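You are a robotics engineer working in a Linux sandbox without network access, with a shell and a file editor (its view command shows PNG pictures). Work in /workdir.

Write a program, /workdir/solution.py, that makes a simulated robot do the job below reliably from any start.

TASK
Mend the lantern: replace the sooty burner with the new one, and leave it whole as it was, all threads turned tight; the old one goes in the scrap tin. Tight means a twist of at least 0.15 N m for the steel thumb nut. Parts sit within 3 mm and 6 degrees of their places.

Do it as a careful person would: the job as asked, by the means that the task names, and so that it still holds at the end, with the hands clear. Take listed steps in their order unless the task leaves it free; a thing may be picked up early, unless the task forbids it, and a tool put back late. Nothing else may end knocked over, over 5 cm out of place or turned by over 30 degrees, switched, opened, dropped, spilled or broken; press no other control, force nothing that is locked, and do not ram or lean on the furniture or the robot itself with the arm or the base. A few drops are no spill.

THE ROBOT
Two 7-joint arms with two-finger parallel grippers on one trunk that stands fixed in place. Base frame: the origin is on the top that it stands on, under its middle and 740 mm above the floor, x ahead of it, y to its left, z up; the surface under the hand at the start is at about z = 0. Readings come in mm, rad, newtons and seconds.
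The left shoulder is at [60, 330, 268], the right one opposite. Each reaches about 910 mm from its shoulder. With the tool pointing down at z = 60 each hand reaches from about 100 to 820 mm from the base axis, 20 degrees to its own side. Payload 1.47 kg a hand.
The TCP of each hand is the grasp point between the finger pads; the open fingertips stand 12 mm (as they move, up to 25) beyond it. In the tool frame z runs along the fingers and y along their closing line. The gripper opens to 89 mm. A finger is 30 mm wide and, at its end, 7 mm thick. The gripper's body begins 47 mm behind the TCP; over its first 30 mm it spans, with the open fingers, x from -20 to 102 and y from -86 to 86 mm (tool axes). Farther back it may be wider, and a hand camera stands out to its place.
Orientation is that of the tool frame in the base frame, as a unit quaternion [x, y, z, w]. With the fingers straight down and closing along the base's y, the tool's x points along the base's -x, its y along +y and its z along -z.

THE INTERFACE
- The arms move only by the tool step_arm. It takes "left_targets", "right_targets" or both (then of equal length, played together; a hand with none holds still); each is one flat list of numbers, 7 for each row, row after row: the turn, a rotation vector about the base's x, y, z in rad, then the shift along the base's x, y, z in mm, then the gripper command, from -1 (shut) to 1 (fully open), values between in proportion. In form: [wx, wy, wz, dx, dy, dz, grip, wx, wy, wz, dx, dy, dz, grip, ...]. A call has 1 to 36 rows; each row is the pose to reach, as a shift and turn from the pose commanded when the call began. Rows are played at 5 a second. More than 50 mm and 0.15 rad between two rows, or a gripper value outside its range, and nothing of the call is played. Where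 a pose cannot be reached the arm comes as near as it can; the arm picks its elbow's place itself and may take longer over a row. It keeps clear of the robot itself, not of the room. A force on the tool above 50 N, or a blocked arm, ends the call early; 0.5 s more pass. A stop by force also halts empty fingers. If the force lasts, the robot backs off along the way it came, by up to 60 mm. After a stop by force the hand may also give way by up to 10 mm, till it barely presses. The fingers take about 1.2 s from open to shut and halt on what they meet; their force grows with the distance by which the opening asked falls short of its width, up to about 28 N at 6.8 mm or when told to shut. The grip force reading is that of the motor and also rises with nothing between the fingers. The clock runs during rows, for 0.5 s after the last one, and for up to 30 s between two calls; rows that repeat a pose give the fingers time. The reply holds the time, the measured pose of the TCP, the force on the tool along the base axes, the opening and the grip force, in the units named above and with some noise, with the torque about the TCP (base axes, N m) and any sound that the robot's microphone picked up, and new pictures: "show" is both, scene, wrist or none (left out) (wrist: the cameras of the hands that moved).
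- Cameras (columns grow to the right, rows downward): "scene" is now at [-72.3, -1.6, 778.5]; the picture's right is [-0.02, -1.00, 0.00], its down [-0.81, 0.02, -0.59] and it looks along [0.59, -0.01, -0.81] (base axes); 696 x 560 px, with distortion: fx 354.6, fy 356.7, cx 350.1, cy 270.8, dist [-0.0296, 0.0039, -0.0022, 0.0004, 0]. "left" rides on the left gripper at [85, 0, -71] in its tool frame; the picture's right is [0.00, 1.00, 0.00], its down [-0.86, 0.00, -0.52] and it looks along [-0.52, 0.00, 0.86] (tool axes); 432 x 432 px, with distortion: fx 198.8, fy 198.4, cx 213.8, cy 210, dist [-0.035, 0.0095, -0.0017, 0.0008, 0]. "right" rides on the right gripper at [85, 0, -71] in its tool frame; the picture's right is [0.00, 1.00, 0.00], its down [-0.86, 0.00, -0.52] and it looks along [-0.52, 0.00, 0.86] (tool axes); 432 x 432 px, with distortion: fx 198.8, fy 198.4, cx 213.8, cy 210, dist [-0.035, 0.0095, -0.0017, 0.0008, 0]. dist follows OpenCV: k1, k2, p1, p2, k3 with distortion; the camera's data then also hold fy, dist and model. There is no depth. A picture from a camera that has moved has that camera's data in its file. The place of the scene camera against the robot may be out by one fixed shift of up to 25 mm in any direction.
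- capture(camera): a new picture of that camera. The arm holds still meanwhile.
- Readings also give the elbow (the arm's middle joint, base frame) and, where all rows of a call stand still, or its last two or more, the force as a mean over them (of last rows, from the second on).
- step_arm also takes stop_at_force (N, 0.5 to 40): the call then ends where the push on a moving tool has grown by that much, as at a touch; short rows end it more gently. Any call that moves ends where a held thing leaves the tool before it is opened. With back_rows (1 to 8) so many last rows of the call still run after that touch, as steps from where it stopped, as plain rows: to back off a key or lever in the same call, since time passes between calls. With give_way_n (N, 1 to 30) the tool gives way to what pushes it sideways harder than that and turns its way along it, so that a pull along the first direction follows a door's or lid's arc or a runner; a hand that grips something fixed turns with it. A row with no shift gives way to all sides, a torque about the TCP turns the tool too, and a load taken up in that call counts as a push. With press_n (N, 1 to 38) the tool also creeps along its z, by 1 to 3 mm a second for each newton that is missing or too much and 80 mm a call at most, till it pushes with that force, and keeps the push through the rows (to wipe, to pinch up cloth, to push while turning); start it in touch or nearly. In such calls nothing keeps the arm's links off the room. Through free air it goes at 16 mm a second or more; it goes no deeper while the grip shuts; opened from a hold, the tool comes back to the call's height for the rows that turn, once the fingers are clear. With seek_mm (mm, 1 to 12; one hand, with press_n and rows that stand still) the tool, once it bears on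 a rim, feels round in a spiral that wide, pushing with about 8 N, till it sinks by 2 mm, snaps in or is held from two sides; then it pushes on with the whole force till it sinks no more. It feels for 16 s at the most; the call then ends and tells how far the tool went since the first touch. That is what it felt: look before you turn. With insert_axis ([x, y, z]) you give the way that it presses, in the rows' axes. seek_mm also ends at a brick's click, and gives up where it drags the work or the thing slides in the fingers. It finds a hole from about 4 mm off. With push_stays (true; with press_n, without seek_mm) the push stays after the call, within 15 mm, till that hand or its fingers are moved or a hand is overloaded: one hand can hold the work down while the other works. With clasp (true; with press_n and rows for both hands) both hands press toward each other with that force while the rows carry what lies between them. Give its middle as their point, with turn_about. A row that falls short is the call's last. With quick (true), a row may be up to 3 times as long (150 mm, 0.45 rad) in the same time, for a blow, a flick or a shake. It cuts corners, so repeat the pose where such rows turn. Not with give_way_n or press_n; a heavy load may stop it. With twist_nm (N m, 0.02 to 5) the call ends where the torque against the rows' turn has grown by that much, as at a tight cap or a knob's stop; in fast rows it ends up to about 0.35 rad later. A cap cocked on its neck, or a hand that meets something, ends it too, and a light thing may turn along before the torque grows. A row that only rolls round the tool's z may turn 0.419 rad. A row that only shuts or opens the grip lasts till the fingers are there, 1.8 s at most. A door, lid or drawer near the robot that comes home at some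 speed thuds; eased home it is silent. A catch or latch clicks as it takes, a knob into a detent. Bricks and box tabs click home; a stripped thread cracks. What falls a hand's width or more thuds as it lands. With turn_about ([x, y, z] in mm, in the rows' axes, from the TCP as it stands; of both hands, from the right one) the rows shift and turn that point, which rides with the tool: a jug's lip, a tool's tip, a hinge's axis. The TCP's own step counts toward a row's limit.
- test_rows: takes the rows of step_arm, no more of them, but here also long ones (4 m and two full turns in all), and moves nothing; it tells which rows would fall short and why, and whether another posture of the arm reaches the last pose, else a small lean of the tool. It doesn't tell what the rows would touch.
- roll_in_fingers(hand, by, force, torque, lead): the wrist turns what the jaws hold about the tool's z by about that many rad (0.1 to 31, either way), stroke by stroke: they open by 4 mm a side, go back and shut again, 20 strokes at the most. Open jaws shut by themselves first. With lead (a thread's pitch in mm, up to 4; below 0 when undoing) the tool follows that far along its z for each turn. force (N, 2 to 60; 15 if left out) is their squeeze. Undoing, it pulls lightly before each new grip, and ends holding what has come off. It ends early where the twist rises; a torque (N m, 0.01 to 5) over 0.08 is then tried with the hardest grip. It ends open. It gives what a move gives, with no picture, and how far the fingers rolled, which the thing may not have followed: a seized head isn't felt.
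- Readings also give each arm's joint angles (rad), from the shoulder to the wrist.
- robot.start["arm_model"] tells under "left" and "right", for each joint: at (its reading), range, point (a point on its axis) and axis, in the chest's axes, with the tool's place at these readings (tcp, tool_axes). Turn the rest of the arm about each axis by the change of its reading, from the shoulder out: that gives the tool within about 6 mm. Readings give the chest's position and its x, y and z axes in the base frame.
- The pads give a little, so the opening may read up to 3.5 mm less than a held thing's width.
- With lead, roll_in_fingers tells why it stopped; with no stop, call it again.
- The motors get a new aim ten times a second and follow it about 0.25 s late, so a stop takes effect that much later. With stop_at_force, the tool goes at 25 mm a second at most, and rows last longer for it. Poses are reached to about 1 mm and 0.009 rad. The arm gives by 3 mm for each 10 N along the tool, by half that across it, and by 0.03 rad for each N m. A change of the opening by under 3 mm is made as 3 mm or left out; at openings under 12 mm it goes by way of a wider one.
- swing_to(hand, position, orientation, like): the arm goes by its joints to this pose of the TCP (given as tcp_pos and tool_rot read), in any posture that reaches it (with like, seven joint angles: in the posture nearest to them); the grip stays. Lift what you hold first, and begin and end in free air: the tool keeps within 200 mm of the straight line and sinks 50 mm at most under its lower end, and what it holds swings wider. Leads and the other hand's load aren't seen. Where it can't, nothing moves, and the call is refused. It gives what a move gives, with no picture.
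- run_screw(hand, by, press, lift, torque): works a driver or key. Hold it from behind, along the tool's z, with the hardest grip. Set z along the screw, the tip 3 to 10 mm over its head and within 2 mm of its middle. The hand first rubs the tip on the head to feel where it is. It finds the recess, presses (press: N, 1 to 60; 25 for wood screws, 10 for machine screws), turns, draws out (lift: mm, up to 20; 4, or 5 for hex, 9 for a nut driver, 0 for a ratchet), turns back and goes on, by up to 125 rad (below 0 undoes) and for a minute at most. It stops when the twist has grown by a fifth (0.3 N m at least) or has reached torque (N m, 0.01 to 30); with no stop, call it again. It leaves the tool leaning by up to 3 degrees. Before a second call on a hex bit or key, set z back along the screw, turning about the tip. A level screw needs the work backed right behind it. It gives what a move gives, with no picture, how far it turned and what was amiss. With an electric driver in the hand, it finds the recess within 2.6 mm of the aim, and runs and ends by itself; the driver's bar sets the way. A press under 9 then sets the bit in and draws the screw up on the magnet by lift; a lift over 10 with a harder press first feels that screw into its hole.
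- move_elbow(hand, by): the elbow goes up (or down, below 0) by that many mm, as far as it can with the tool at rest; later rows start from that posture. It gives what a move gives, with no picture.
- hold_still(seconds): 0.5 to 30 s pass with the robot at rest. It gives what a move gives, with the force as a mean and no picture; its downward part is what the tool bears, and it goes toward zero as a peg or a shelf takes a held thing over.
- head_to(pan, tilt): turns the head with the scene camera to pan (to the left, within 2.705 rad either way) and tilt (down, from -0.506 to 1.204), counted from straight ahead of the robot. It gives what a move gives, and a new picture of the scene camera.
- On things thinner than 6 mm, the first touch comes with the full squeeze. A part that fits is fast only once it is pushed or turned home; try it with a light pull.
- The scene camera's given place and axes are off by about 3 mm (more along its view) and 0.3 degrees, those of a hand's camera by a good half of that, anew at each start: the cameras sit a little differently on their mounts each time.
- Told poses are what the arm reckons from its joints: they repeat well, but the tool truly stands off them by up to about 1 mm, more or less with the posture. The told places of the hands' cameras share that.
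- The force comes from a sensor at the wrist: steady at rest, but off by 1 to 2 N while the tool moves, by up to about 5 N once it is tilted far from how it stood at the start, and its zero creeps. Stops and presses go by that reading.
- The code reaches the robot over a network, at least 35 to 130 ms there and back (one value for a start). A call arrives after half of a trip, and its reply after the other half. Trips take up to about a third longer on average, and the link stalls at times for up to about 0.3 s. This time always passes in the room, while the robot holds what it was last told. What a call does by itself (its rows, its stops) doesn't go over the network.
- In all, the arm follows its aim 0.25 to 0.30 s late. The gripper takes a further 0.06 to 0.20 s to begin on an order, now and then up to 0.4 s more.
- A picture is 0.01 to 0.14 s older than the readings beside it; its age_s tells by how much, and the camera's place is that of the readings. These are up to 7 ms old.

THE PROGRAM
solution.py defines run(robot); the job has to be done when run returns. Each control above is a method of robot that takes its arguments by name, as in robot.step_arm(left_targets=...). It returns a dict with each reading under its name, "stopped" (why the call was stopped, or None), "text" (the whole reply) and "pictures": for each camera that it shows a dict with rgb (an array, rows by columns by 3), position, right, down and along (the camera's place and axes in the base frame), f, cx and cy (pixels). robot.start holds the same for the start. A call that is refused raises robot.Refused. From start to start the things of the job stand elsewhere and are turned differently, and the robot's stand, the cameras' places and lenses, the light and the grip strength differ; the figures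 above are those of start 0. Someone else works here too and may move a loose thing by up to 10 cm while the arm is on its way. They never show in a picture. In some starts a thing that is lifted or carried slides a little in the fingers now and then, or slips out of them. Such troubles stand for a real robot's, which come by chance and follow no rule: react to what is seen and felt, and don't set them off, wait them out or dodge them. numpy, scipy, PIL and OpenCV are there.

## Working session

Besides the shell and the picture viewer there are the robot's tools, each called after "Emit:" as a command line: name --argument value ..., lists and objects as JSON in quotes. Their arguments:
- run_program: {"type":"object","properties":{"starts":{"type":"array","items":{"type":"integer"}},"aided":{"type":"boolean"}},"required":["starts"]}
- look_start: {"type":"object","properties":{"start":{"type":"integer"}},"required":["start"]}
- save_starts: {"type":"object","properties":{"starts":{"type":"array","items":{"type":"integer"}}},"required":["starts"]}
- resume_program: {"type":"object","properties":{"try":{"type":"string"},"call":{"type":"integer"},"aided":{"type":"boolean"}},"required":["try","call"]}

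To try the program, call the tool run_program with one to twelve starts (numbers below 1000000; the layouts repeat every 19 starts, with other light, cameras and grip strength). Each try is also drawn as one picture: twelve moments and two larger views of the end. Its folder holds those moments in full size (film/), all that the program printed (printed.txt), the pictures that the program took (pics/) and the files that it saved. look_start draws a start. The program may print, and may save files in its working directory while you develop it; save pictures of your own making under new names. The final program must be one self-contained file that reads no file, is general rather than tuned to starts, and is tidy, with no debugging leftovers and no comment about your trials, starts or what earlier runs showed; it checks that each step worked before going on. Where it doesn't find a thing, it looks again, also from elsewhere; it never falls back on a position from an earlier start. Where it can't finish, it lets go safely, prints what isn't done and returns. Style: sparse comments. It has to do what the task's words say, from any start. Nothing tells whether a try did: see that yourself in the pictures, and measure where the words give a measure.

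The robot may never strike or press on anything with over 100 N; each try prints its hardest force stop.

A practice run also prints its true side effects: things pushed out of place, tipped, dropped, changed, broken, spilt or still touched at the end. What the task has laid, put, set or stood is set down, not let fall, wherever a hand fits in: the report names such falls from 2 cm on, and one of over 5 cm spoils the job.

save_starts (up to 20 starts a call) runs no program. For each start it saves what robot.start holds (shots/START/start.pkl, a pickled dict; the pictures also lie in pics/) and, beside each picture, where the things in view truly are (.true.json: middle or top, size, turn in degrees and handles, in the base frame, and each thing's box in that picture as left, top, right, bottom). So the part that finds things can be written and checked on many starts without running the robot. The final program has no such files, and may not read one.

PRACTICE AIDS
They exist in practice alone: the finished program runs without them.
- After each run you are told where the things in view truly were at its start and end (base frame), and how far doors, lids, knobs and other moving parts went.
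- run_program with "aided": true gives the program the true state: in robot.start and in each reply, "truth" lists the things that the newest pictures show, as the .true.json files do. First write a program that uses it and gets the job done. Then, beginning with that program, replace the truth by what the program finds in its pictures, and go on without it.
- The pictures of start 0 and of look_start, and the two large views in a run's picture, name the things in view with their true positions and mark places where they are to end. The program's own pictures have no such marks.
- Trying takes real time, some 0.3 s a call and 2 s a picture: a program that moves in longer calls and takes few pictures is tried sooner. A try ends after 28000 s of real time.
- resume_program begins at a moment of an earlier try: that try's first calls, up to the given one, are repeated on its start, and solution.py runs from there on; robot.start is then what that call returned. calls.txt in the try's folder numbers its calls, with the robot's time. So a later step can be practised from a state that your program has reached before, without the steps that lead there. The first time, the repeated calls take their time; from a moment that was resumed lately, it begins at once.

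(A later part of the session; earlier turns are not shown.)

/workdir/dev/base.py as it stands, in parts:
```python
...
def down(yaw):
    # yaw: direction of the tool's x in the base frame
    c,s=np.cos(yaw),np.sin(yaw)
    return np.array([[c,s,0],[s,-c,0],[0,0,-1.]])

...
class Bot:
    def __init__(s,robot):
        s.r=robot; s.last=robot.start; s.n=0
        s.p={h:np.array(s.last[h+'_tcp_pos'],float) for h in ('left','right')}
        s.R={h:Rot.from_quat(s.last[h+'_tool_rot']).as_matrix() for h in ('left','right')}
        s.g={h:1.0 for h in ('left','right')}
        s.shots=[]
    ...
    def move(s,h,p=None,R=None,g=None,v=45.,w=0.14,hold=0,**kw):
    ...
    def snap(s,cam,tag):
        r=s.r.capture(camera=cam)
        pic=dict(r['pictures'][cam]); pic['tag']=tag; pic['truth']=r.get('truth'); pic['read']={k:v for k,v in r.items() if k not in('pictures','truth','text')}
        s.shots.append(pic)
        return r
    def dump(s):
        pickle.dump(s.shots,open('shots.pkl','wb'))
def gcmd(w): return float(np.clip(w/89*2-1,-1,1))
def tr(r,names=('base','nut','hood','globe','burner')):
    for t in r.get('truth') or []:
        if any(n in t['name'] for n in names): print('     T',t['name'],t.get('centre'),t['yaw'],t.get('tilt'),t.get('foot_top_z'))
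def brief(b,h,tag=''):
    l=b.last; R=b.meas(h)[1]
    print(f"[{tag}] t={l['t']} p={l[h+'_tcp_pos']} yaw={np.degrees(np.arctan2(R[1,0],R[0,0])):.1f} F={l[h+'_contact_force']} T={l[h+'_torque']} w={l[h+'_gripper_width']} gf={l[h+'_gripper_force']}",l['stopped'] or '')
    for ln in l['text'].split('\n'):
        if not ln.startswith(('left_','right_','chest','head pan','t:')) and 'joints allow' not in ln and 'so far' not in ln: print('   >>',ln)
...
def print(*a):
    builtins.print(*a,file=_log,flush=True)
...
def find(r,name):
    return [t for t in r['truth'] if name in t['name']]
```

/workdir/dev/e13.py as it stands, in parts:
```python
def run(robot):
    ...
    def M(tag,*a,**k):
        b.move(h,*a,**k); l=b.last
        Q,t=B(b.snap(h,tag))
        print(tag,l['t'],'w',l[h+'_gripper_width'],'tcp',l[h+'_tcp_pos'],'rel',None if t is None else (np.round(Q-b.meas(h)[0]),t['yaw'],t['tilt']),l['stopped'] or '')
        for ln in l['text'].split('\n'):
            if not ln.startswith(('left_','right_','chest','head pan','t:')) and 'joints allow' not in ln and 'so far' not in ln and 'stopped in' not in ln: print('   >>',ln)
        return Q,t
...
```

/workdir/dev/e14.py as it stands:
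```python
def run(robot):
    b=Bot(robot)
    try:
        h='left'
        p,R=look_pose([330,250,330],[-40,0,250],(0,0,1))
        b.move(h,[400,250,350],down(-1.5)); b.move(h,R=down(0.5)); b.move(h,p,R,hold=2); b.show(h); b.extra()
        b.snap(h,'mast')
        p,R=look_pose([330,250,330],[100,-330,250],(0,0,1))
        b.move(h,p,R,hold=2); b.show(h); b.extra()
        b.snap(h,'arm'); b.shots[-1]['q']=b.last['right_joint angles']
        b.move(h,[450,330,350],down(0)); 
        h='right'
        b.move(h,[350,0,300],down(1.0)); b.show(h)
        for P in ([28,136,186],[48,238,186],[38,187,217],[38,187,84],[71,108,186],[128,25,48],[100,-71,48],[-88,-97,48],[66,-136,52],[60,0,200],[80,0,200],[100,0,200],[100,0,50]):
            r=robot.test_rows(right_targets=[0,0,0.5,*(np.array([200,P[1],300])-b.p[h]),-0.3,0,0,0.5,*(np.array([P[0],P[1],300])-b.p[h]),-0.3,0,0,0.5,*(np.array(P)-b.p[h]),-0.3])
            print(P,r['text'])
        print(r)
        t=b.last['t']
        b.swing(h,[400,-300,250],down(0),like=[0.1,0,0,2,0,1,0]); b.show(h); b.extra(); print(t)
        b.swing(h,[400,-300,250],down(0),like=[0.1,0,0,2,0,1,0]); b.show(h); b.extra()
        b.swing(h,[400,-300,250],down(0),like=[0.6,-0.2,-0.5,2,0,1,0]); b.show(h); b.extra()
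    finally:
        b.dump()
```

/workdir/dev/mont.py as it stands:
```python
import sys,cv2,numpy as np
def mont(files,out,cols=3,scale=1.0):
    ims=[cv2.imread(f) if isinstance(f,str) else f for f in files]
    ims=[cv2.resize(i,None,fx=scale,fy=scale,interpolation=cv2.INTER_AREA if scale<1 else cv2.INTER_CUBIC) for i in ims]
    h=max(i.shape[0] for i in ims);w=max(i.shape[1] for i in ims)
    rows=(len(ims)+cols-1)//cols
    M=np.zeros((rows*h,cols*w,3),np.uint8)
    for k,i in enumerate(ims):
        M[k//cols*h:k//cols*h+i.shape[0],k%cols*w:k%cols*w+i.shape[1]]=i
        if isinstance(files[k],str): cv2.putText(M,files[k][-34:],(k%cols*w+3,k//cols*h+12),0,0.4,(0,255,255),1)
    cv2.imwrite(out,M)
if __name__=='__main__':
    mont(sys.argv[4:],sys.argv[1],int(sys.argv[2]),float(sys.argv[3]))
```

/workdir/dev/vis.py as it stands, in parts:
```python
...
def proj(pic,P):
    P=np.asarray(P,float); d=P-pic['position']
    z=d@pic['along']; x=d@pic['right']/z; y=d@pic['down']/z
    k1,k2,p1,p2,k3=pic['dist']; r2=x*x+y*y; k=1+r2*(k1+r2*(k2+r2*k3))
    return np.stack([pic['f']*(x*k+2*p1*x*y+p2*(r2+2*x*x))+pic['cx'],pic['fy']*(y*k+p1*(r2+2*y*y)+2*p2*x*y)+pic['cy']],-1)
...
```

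View /workdir/dev/a.png

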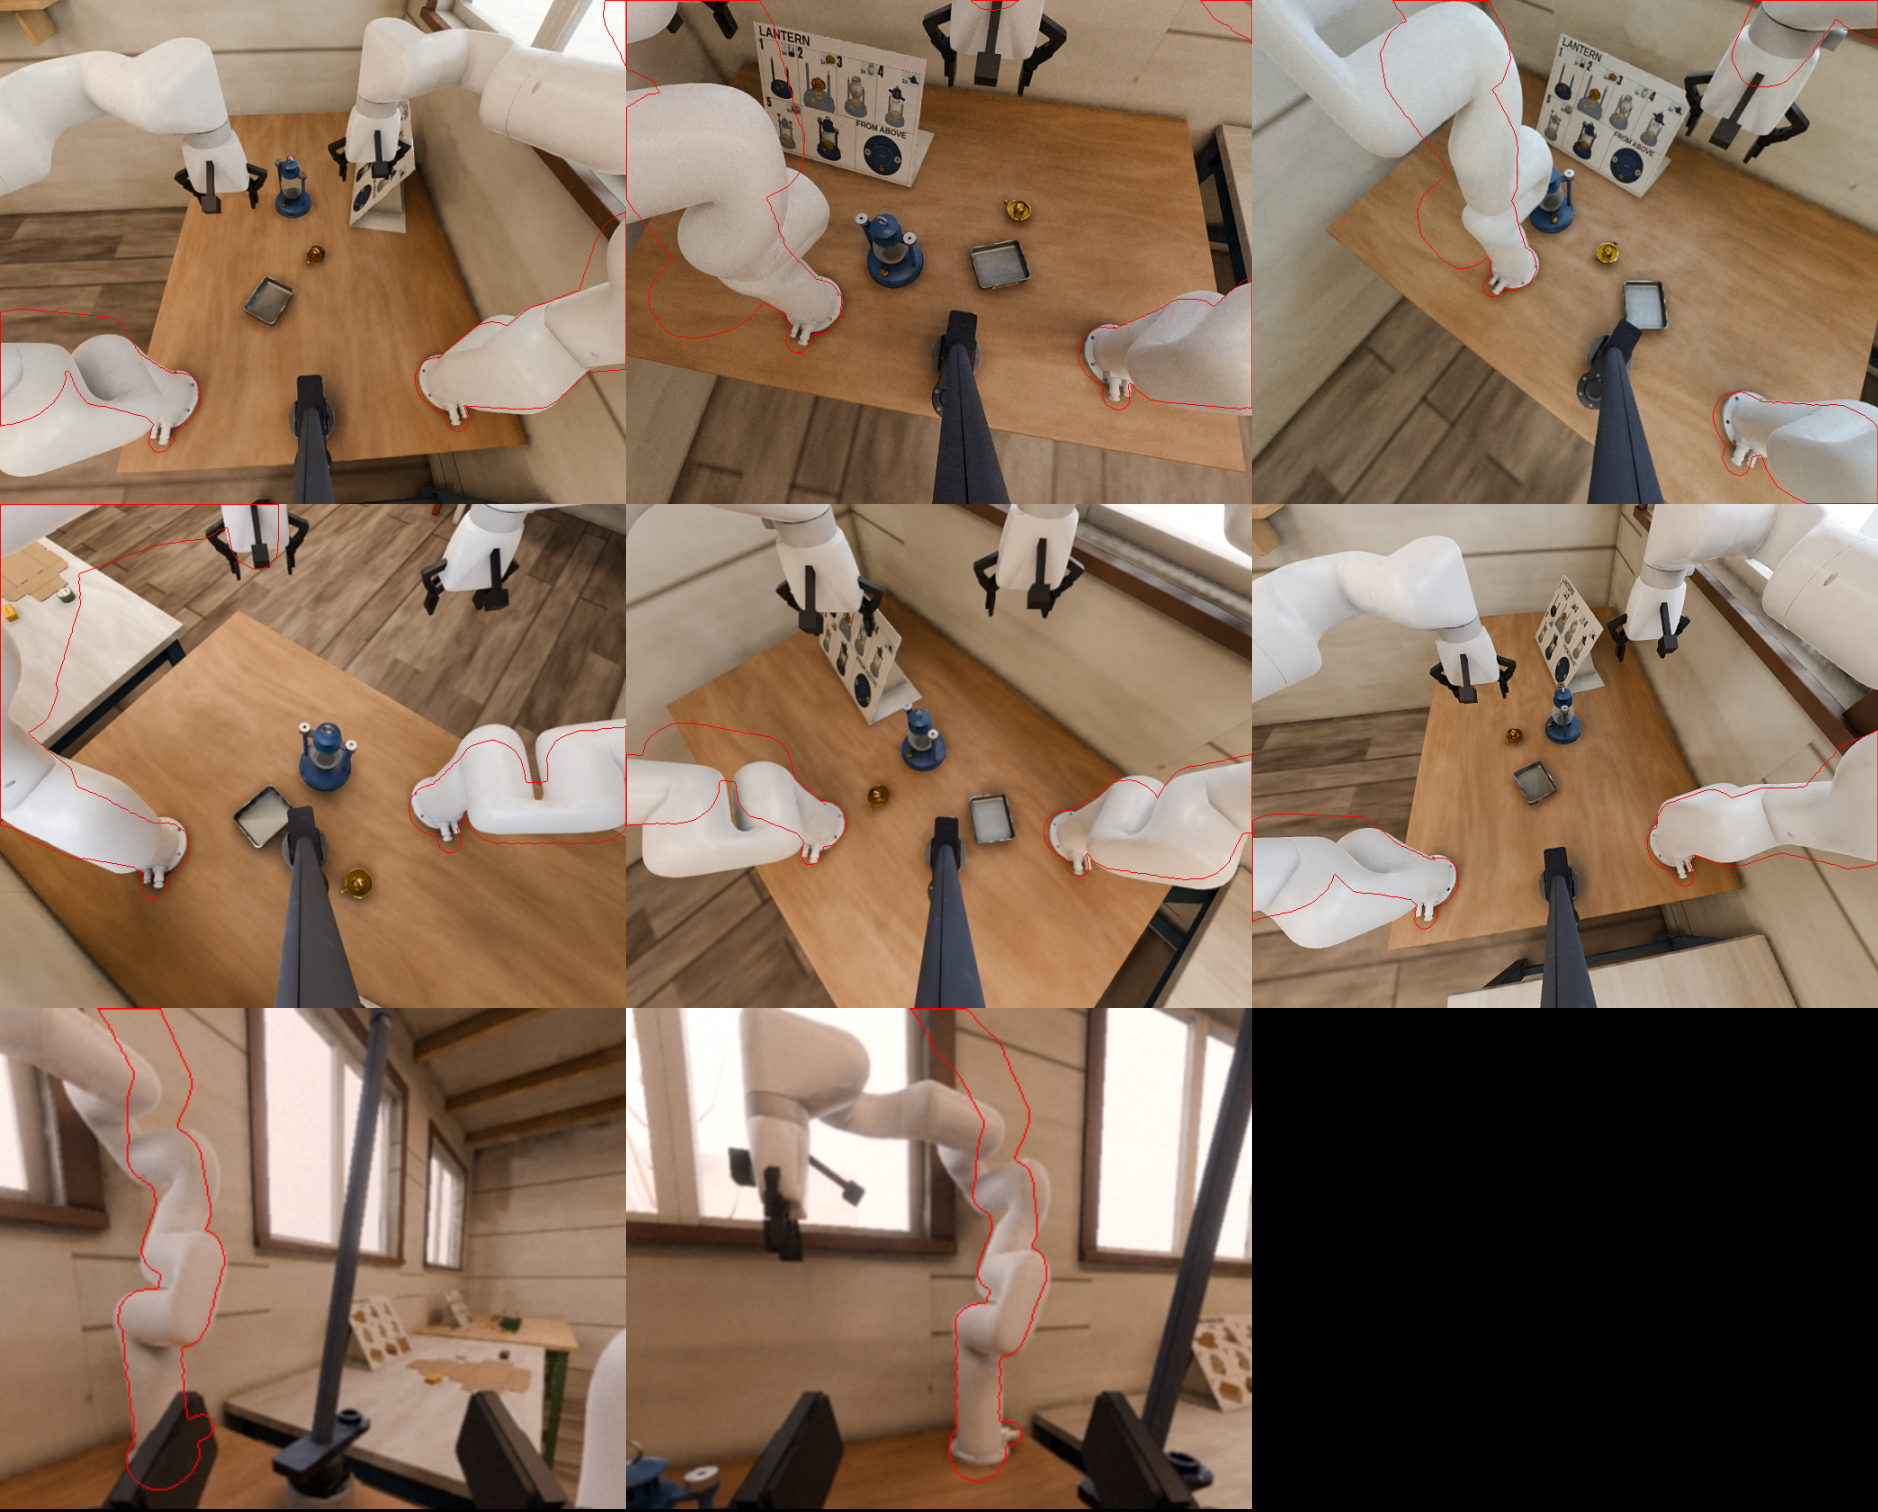

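```bash
cd /workdir && cat > dev/k0.py <<'E'
import numpy as np,cv2,pickle,sys
sys.path.insert(0,'dev')
from vis import proj
from mont import mont
from scipy.spatial.transform import Rotation as Rot
CH=[((0,0,268),0),((0,0,0),-90),((0,-293,0),90),((52.5,0,0),90),((77.5,-342.5,0),90),((0,0,0),90),((76,97,0),-90)]
def frames(h,q):
    p=np.array([60.,-330,0]);R=np.eye(3);out=[(p,R)]
    q=np.array(q,float); q[3]=np.pi-q[3]
    for (o,a),t in zip(CH,q):
        p=p+R@o;R=R@Rot.from_euler('XZ',[np.radians(a),t]).as_matrix();out.append((p,R))
    out[-1]=(p+R@[0,0,150],R)
    M=np.diag([1,-1,1]) if h=='left' else np.eye(3)
    return [(M@p,M@R) for p,R in out]
CAPS=[(0,(0,0,40),(0,0,268),47),(0,(0,0,0),(0,0,1),63),(0,(-60,0,25),(-80,0,25),25),
(2,(0,0,0),(0,0,70),49),(2,(0,0,75),(0,-110,75),46),(2,(0,-120,70),(0,-130,0),48),(2,(0,-130,0),(0,-220,0),47),
(3,(0,0,-70),(52,0,0),48),(4,(0,0,0),(0,0,50),46),(4,(0,0,52),(60,-60,50),42),(4,(60,-60,50),(77,-100,0),42),(4,(77,-100,0),(77,-200,0),43),
(5,(0,0,-140),(0,30,-70),40),(5,(0,30,-70),(0,40,0),36),(6,(0,0,0),(76,0,0),42),(6,(76,-5,0),(76,97,0),41),
(7,(0,-20,-80),(0,-10,-150),36),(7,(0,20,-80),(0,10,-150),36),(7,(40,0,-135),(95,0,-82),17),(7,(-45,-15,-100),(-45,15,-100),22),
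(7,(0,70,-45),(0,50,0),16),(7,(0,-70,-45),(0,-50,0),16)]
def draw(im,pic,F,caps,col):
    m=np.zeros(im.shape[:2],np.uint8)
    u=Rot.random(150,random_state=0).apply([0,0,1])
    for k,a,b,r in caps:
        p,R=F[k]
        for t in np.linspace(0,1,int(np.linalg.norm(np.subtract(a,b))/r*3)+2):
            P=p+R@(np.array(a)*(1-t)+np.array(b)*t)+u*r
            if ((P-pic['position'])@pic['along']).min()<60: continue
            cv2.fillConvexPoly(m,cv2.convexHull(np.clip(proj(pic,P),-3000,3000).astype(np.int32)),255)
    c,_=cv2.findContours(m,cv2.RETR_LIST,cv2.CHAIN_APPROX_NONE); cv2.drawContours(im,c,-1,col,1)
if __name__=='__main__':
    ims=[]
    S=[pickle.load(open(f'shots/{i}/start.pkl','rb')) for i in range(19)]
    # scene camera place against pan and tilt
    A=[];B=[]
    for s in S:
        pan,t=s['head pan, tilt']; R=Rot.from_euler('ZY',[pan,t]).as_matrix(); Rz=Rot.from_euler('z',pan).as_matrix()
        A.append(np.c_[np.eye(3),Rz[:,:1],R[:,[0,2]]]); B.append(s['pictures']['scene']['position'])
    x=np.linalg.lstsq(np.vstack(A),np.hstack(B),rcond=None); print(x[0].round(1),x[1])
    for i in (2,5,9,11,12,17):
        s=S[i]; pic=s['pictures']['scene']; im=pic['rgb'][:,:,::-1].copy()
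        for h in ('left','right'):
            F=frames(h,s[h+'_joint angles']); print(np.round(F[-1][0]-s[h+'_tcp_pos'],1),np.round((F[-1][1].T@Rot.from_quat(s[h+'_tool_rot']).as_matrix()).ravel(),3))
            draw(im,pic,F,CAPS,(0,0,255))
        MAST=[(0,(0,0,100),(-170,0,750),20),(0,(-80,0,90),(50,0,90),32),(0,(0,0,0),(0,0,30),55)]
        draw(im,pic,[(np.zeros(3),np.eye(3))],MAST,(0,255,0))
        ims.append(im)
    for pic in pickle.load(open('runs/015_start17/shots.pkl','rb')):
        im=pic['rgb'][:,:,::-1].copy(); draw(im,pic,frames('right',s['right_joint angles']),CAPS,(0,0,255));draw(im,pic,[(np.zeros(3),np.eye(3))],MAST,(0,255,0)); ims.append(cv2.resize(im[:350,:400],None,fx=1.6,fy=1.6))
    mont(ims,'dev/a.png',3,0.9)
E
python dev/k0.py
```

```text
[-160.1    0.   857.1   -0.   115.1   25. ] [0.233224]
[-0.  -0.1 -0.1] [ 1.     0.002 -0.     0.002 -1.     0.     0.     0.     1.   ]
[-0.2  0.9  0. ] [ 1.    -0.001 -0.     0.001  1.    -0.001  0.     0.001  1.   ]
[-0.3  0.7 -0.2] [ 1.    -0.001 -0.001 -0.001 -1.     0.     0.001  0.     1.   ]
[-0.4  0.4 -0.5] [ 1.    -0.001 -0.     0.001  1.    -0.001  0.     0.001  1.   ]
[-0.1  0.  -0.4] [ 1.     0.     0.001  0.    -1.     0.    -0.001  0.     1.   ]
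[ 0.2  0.1 -1.1] [ 1.    -0.    -0.001  0.     1.     0.001  0.001 -0.001  1.   ]
[-0.4  0.1 -0.1] [ 1.    -0.001 -0.001 -0.001 -1.    -0.001  0.001 -0.001  1.   ]
[ 0.1  0.  -0.3] [ 1.    -0.001 -0.001  0.001  1.    -0.     0.001  0.     1.   ]
[-0.3 -0.1 -0.2] [ 1.     0.002  0.     0.002 -1.     0.    -0.     0.     1.   ]
[-0.2 -0.1  0.1] [ 1.    -0.001  0.     0.001  1.     0.    -0.    -0.     1.   ]
[-0.  -0.7 -0. ] [ 1.     0.002  0.001  0.002 -1.    -0.001 -0.001 -0.001  1.   ]
[ 0.2  0.2 -0.7] [ 1.    -0.002 -0.002  0.002  1.     0.001  0.002 -0.001  1.   ]
```

View /workdir/dev/a.png

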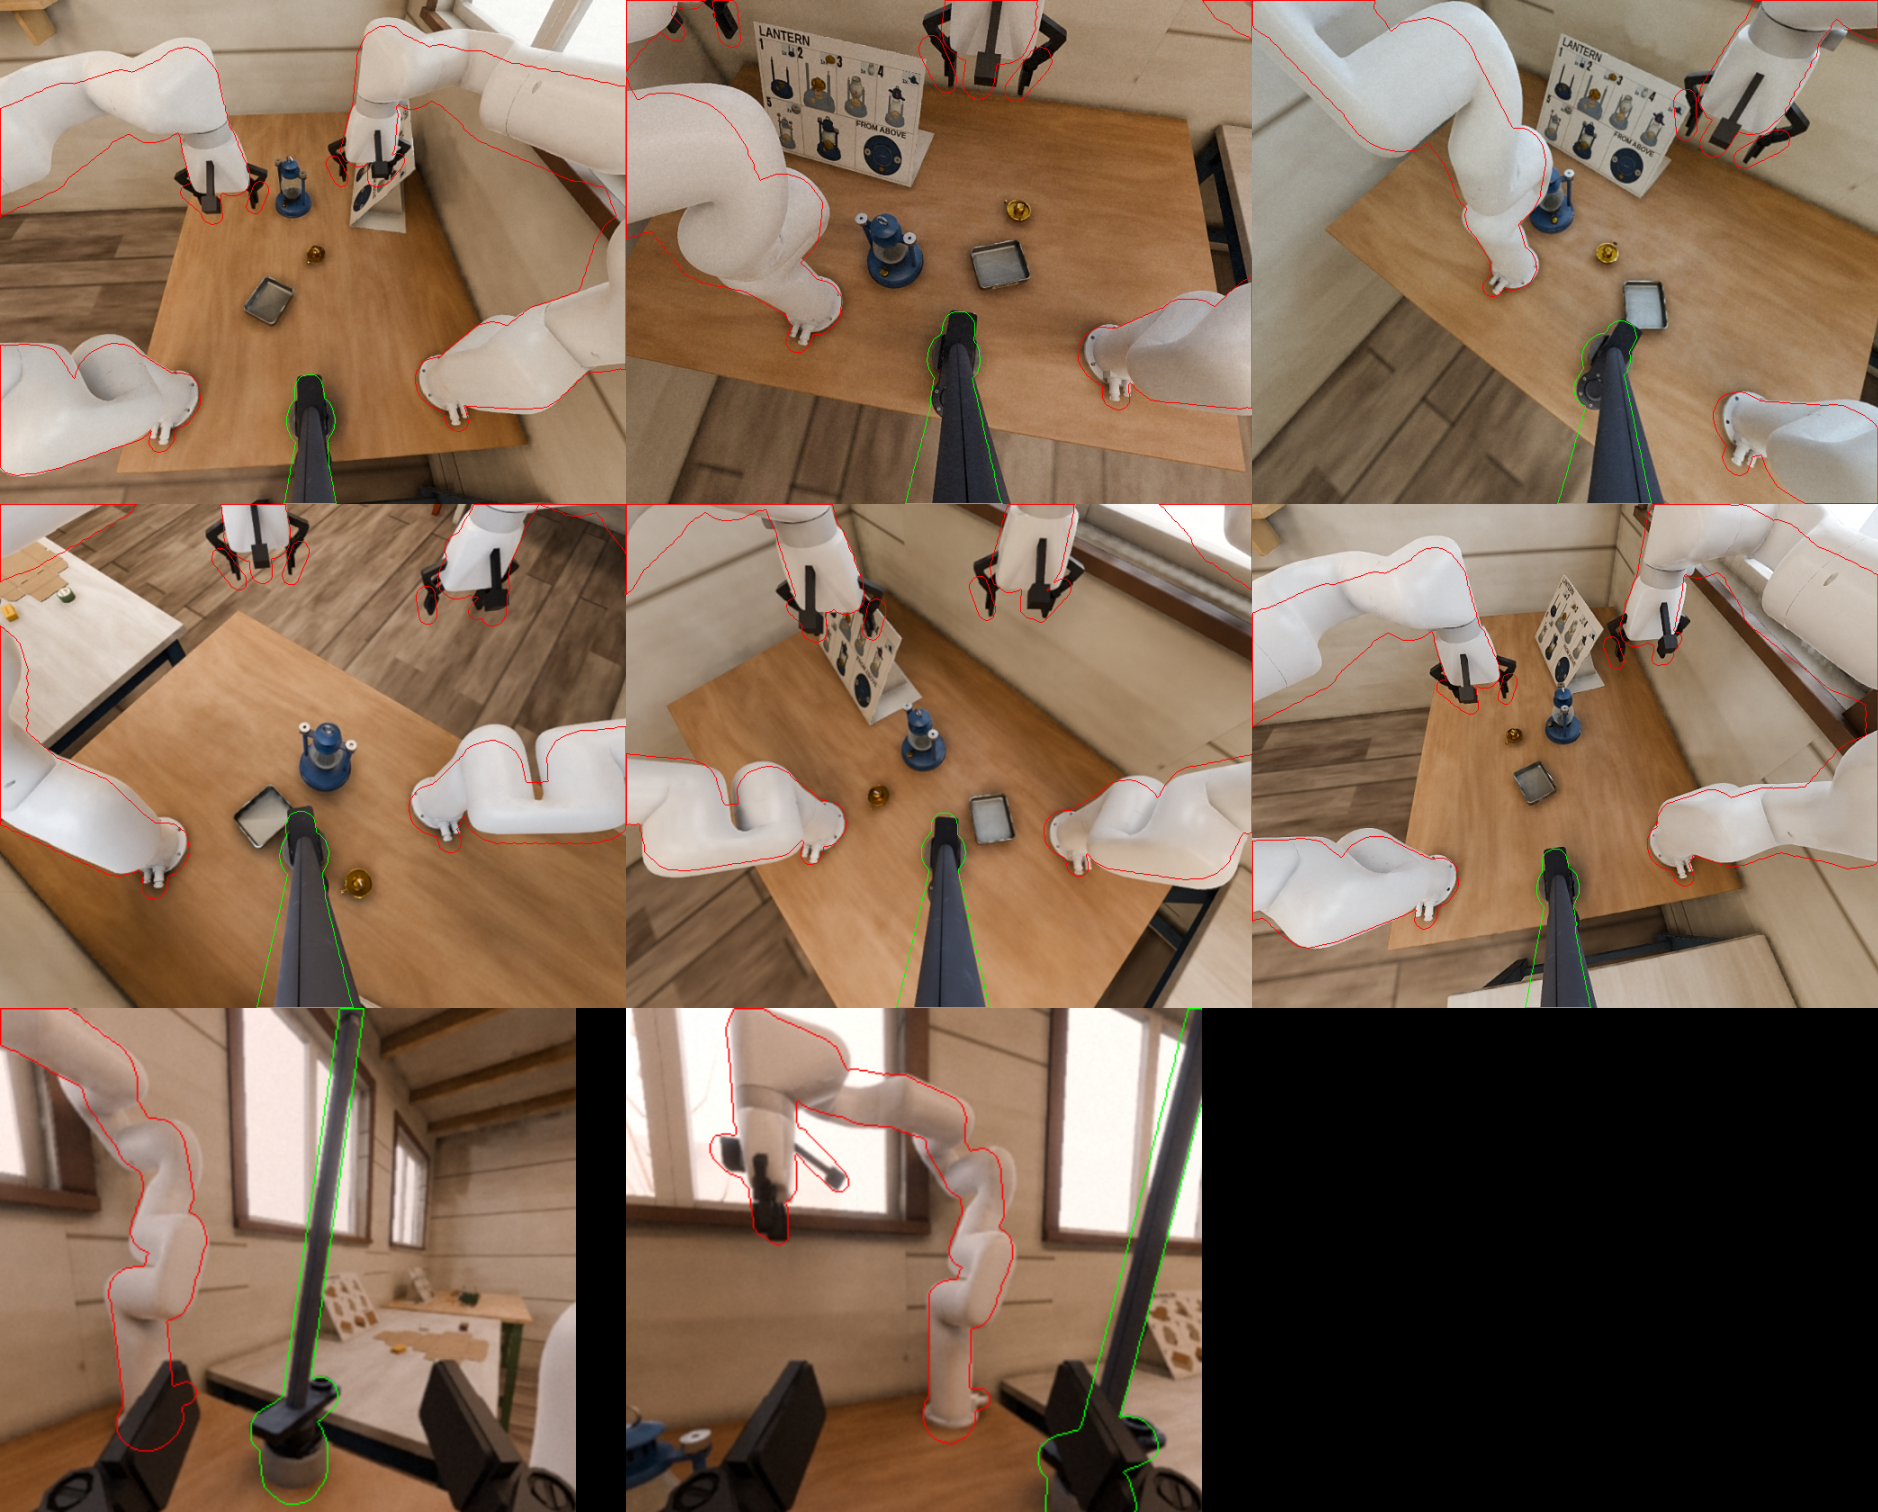

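```bash
cd /workdir
cat > dev/t0.py <<'E'
import numpy as np,cv2,pickle,sys
sys.path.insert(0,'dev')
from vis import proj
from mont import mont
ims=[]
xs=np.arange(1300,-600,-5.);ys=np.arange(1100,-1000,-5.)
P=np.stack([*np.meshgrid(xs,ys,indexing='ij'),np.zeros((len(xs),len(ys)))],-1)
for i in range(19):
    s=pickle.load(open(f'shots/{i}/start.pkl','rb')); pic=s['pictures']['scene']
    m=proj(pic,P).astype(np.float32); m[((P-pic['position'])@pic['along'])<300]=-1
    im=cv2.remap(cv2.GaussianBlur(pic['rgb'],(0,0),0.8),m[...,0],m[...,1],cv2.INTER_LINEAR).astype(float)
    L=np.log(im+4); a=L[...,0]-L[...,1]; b=L[...,1]-L[...,2]
    near=(np.hypot(P[...,0]-100,P[...,1])<230)
    a0,b0=np.median(a[near]),np.median(b[near]); print(i,np.median(im[near],0),round(a0,2),round(b0,2))
    wood=(a>0.72*a0)&(b>0.72*b0)&(im[...,0]>0.35*np.median(im[near],0)[0])
    o=im[...,::-1].astype(np.uint8).copy()
    c,_=cv2.findContours(cv2.morphologyEx(wood.astype(np.uint8),cv2.MORPH_OPEN,np.ones((3,3))),cv2.RETR_LIST,cv2.CHAIN_APPROX_NONE); cv2.drawContours(o,c,-1,(0,255,0),1)
    r=cv2.minAreaRect(max(c,key=cv2.contourArea)); print('   ',np.array(r[1])*5)
    cv2.putText(o,str(i),(5,20),0,0.7,(0,255,255),2); ims.append(o)
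mont(ims,'dev/a.png',5,0.9)
E
python dev/t0.py
```

```text
0 [151. 108.  74.] 0.3 0.35
    [1420. 1505.]
1 [136. 102.  68.] 0.28 0.38
    [1506.13739014 1223.29460144]
2 [157. 109.  67.] 0.34 0.44
    [1651.90597534 1437.89199829]
3 [146. 108.  76.] 0.29 0.33
    [1331.23931885 1805.63018799]
4 [135.  97.  65.] 0.3 0.39
    [1108.0480957  1490.09307861]
5 [130.  91.  60.] 0.34 0.39
    [1089.30397034 1524.22332764]
6 [127.  91.  63.] 0.32 0.36
    [1230.41923523 1539.26589966]
7 [142. 103.  69.] 0.3 0.38
    [1396.22955322 1619.86328125]
8 [150. 109.  76.] 0.29 0.34
    [1111.99996948 1686.00006104]
9 [157. 127.  95.] 0.2 0.26
    [1086.31744385 1638.96408081]
10 [141. 103.  70.] 0.3 0.36
    [1520.27954102 1361.18041992]
11 [157. 113.  78.] 0.3 0.36
    [1935.88607788 1528.68515015]
12 [155. 110.  75.] 0.33 0.38
    [1495.66513062 1263.81980896]
13 [138.  95.  64.] 0.33 0.36
    [1252.4887085  1588.06060791]
14 [144.  95.  57.] 0.39 0.45
    [1392.3777771  1599.62127686]
15 [140.  94.  57.] 0.36 0.47
    [ 942.78869629 1457.76000977]
16 [160. 112.  69.] 0.33 0.45
    [1394.99969482 1549.99969482]
17 [156. 113.  75.] 0.3 0.37
    [1445. 1615.]
18 [151. 107.  70.] 0.33 0.38
    [1202.29751587 1492.71102905]
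```

View /workdir/dev/a.png

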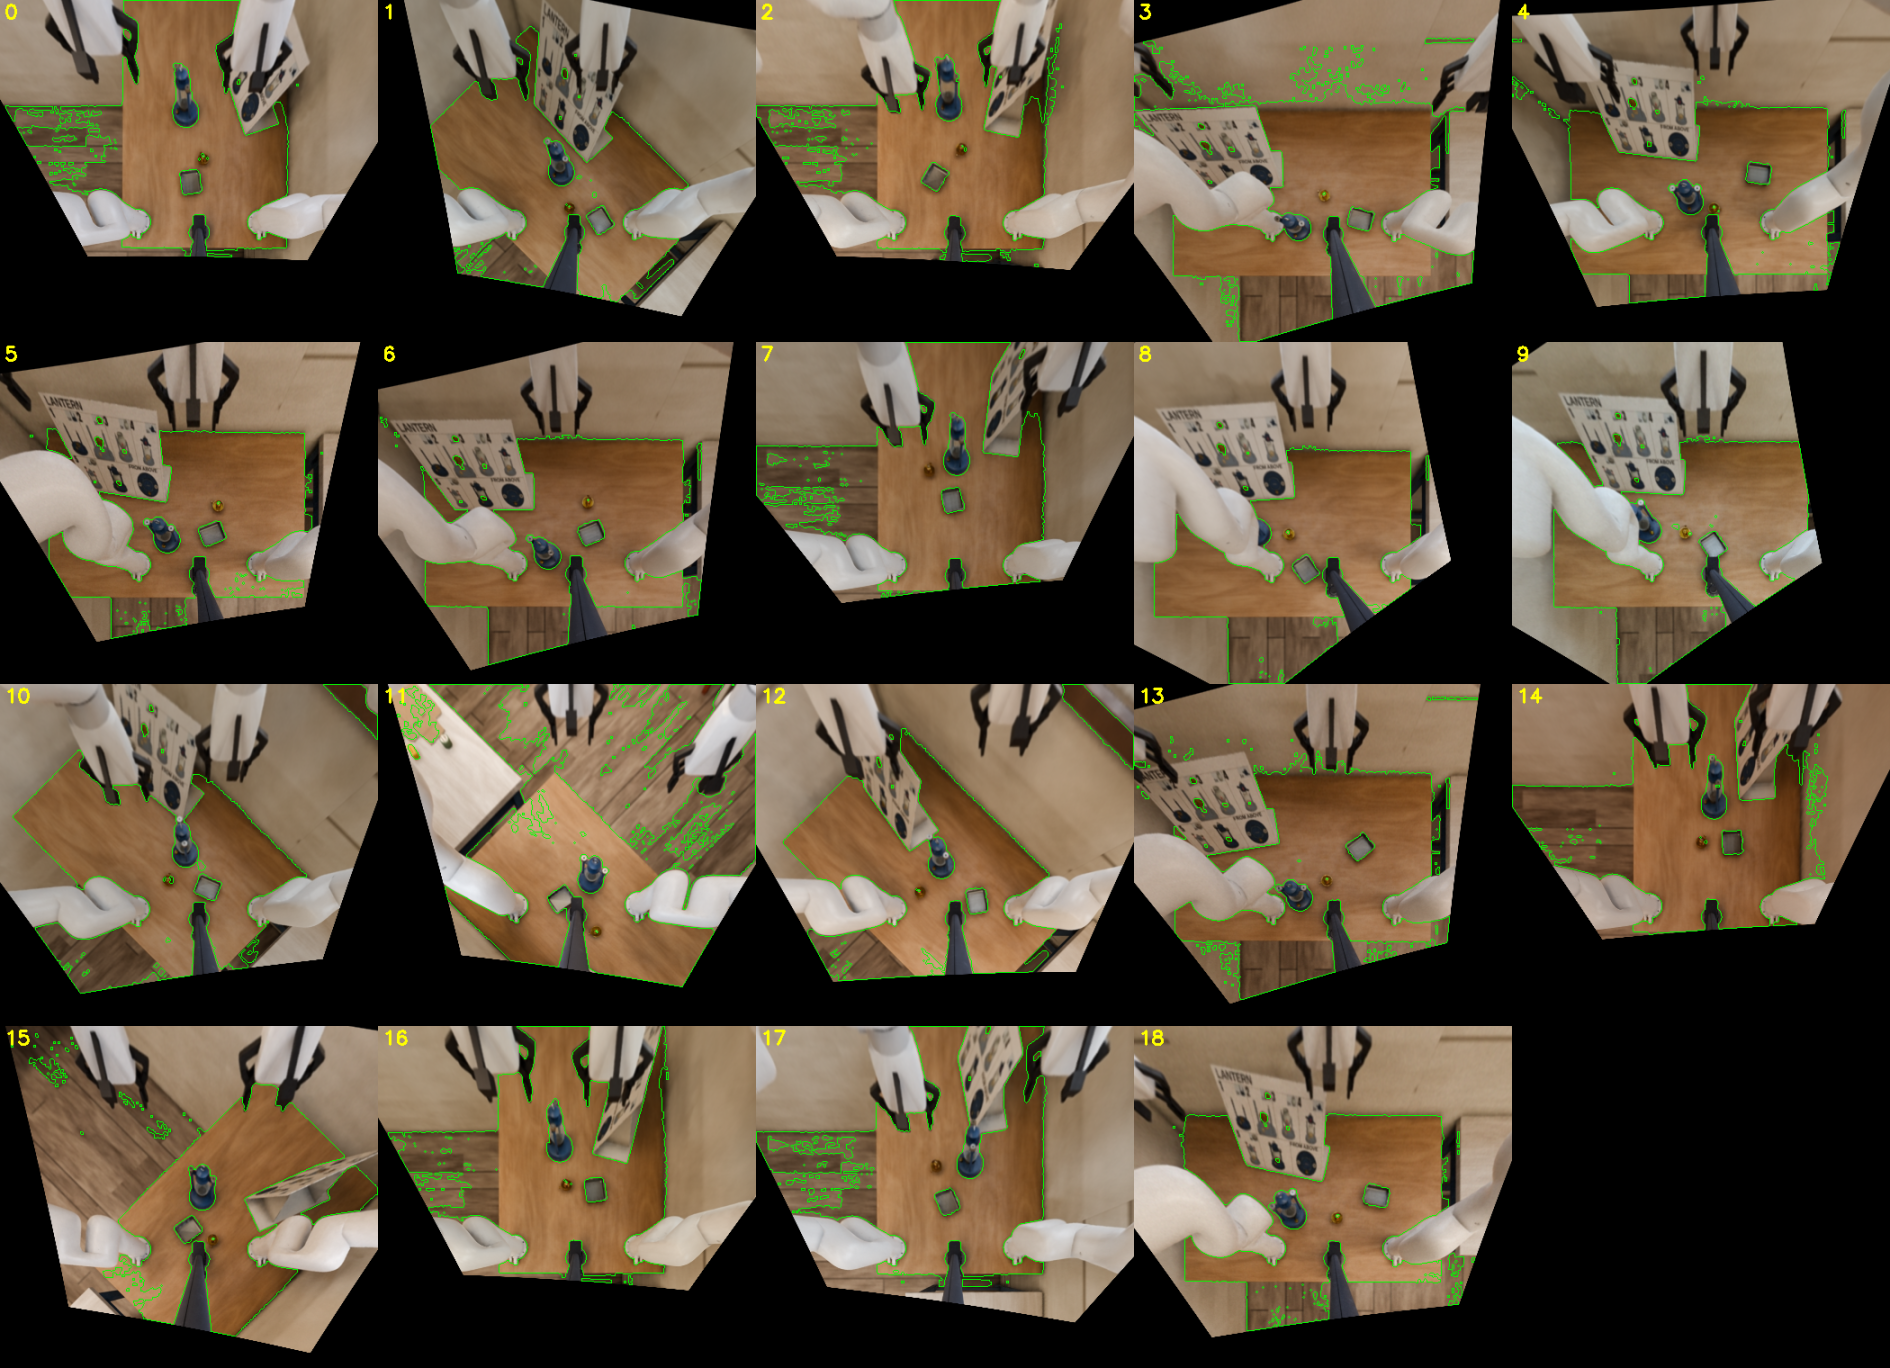

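```bash
cd /workdir && cat > dev/e15.py <<'E'
def run(robot):
    b=Bot(robot); h='right'
    try:
        L=np.array([506.2,-81.5,0])
        b.move(h,L+[0,0,250],down(0),g=gcmd(20))
        b.move(h,[560,-280,250]); b.move(h,[560,-280,110],hold=1); r=b.snap(h,'hood'); tr(r)
        H=find(r,'hood')[0]
        b.move(h,[560,-280,72],hold=1); b.move(h,g=-1); brief(b,h,'ring')
        b.move(h,[560,-280,245]); b.move(h,L+[0,0,245],hold=1); tr(b.snap(h,'hood over'))
        b.move(h,L+[0,0,236],hold=1); b.snap(h,'hood over')
        for d in ((0,0),(0,0.7),(0,1.4),(0,2.1),(0,-0.7),(0,-1.4),(0,-2.1),(0.7,0),(1.4,0),(2.1,0),(-0.7,0),(-1.4,0),(-2.1,0),(0,0)):
            b.move(h,L+[*d,236],hold=1)
            b.move(h,L+[*d,213],v=1.5,stop_at_force=2); brief(b,h,d)
            p=b.p[h].copy(); p[2]=236; 
            zz=b.p[h][2]
            b.move(h,p,down(0),v=10)
        tr(b.snap(h,'hood over'))
        b.move(h,L+[0,0,213],v=1.5,stop_at_force=2); brief(b,h,'final')
        b.move(h,g=gcmd(20)); b.move(h,L+[0,0,250],down(0),hold=1); tr(b.snap(h,'hood on'))
        b.move(h,[440,-260,250],g=gcmd(36)); b.move(h,[440,-260,70],hold=1); r=b.snap(h,'nut'); tr(r)
        b.move(h,[440,-260,30],hold=1); b.move(h,g=-1); brief(b,h,'nut')
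        b.move(h,[440,-260,215]); N=L+[-52,0.5,0]; b.move(h,N+[0,0,215],hold=1); tr(b.snap(h,'nut over'))
        b.move(h,N+[0,0,202],hold=1); b.snap(h,'nut over')
        for d in ((0,0),(0,0.7),(0,1.4),(0,2.1),(0,3),(0,-0.7),(0,-1.4),(0,-2.1),(0,-3),(0.7,0),(1.4,0),(2.1,0),(3,0),(-0.7,0),(-1.4,0),(-2.1,0),(-3,0),(0,0)):
            b.move(h,N+[*d,202],hold=1)
            b.move(h,N+[*d,186],v=1,stop_at_force=2); brief(b,h,d)
            p=b.p[h].copy(); p[2]=202
            b.move(h,p,down(0),v=3,stop_at_force=4); 
            if b.last['stopped']: brief(b,h,'up')
        tr(b.snap(h,'nut over'))
    finally:
        b.dump()
E
cat dev/base.py dev/e15.py > solution.py
```

```text
(no output)
```

Emit:
resume_program --try "010_start17" --call 135 --aided true

```text
start 17: the program ran to its end; ended at 530 s after 123 calls; force stops 0; side effects: lan nut0 is still touched; picture: runs/016_start17/film.png
truly, at the start (base frame, mm): lantern base middle [506.0, -82.0, 84.0], turned 179.0 degrees; new burner middle [489.0, 98.0, 21.0], turned -136.0 degrees; lantern globe middle [506.0, -82.0, 100.0], turned 179.0 degrees; lantern hood middle [506.0, -82.0, 178.0], turned 179.0 degrees; steel thumb nut middle [558.0, -83.0, 163.0], turned 179.0 degrees; steel thumb nut middle [454.0, -81.0, 163.0], turned 179.0 degrees; sooty burner middle [506.0, -75.0, 57.0], turned 179.0 degrees; lan scrap top [300.0, 37.0, 4.0], turned -158.0 degrees; scrap tin middle [300.0, 37.0, 14.0], turned -158.0 degrees
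truly, at the end (base frame, mm): lantern base middle [505.0, -81.0, 84.0], turned 180.0 degrees; new burner middle [489.0, 98.0, 21.0], turned -136.0 degrees; lantern globe middle [506.0, -80.0, 100.0], turned 180.0 degrees; lantern hood middle [556.0, -274.0, 34.0], turned -170.0 degrees; steel thumb nut middle [455.0, -81.0, 180.0], turned 23.0 degrees; steel thumb nut middle [380.0, -260.0, 8.0], turned 22.0 degrees; sooty burner middle [505.0, -74.0, 57.0], turned 180.0 degrees; lan scrap top [300.0, 37.0, 4.0], turned -158.0 degrees; scrap tin middle [300.0, 37.0, 14.0], turned -158.0 degrees
```

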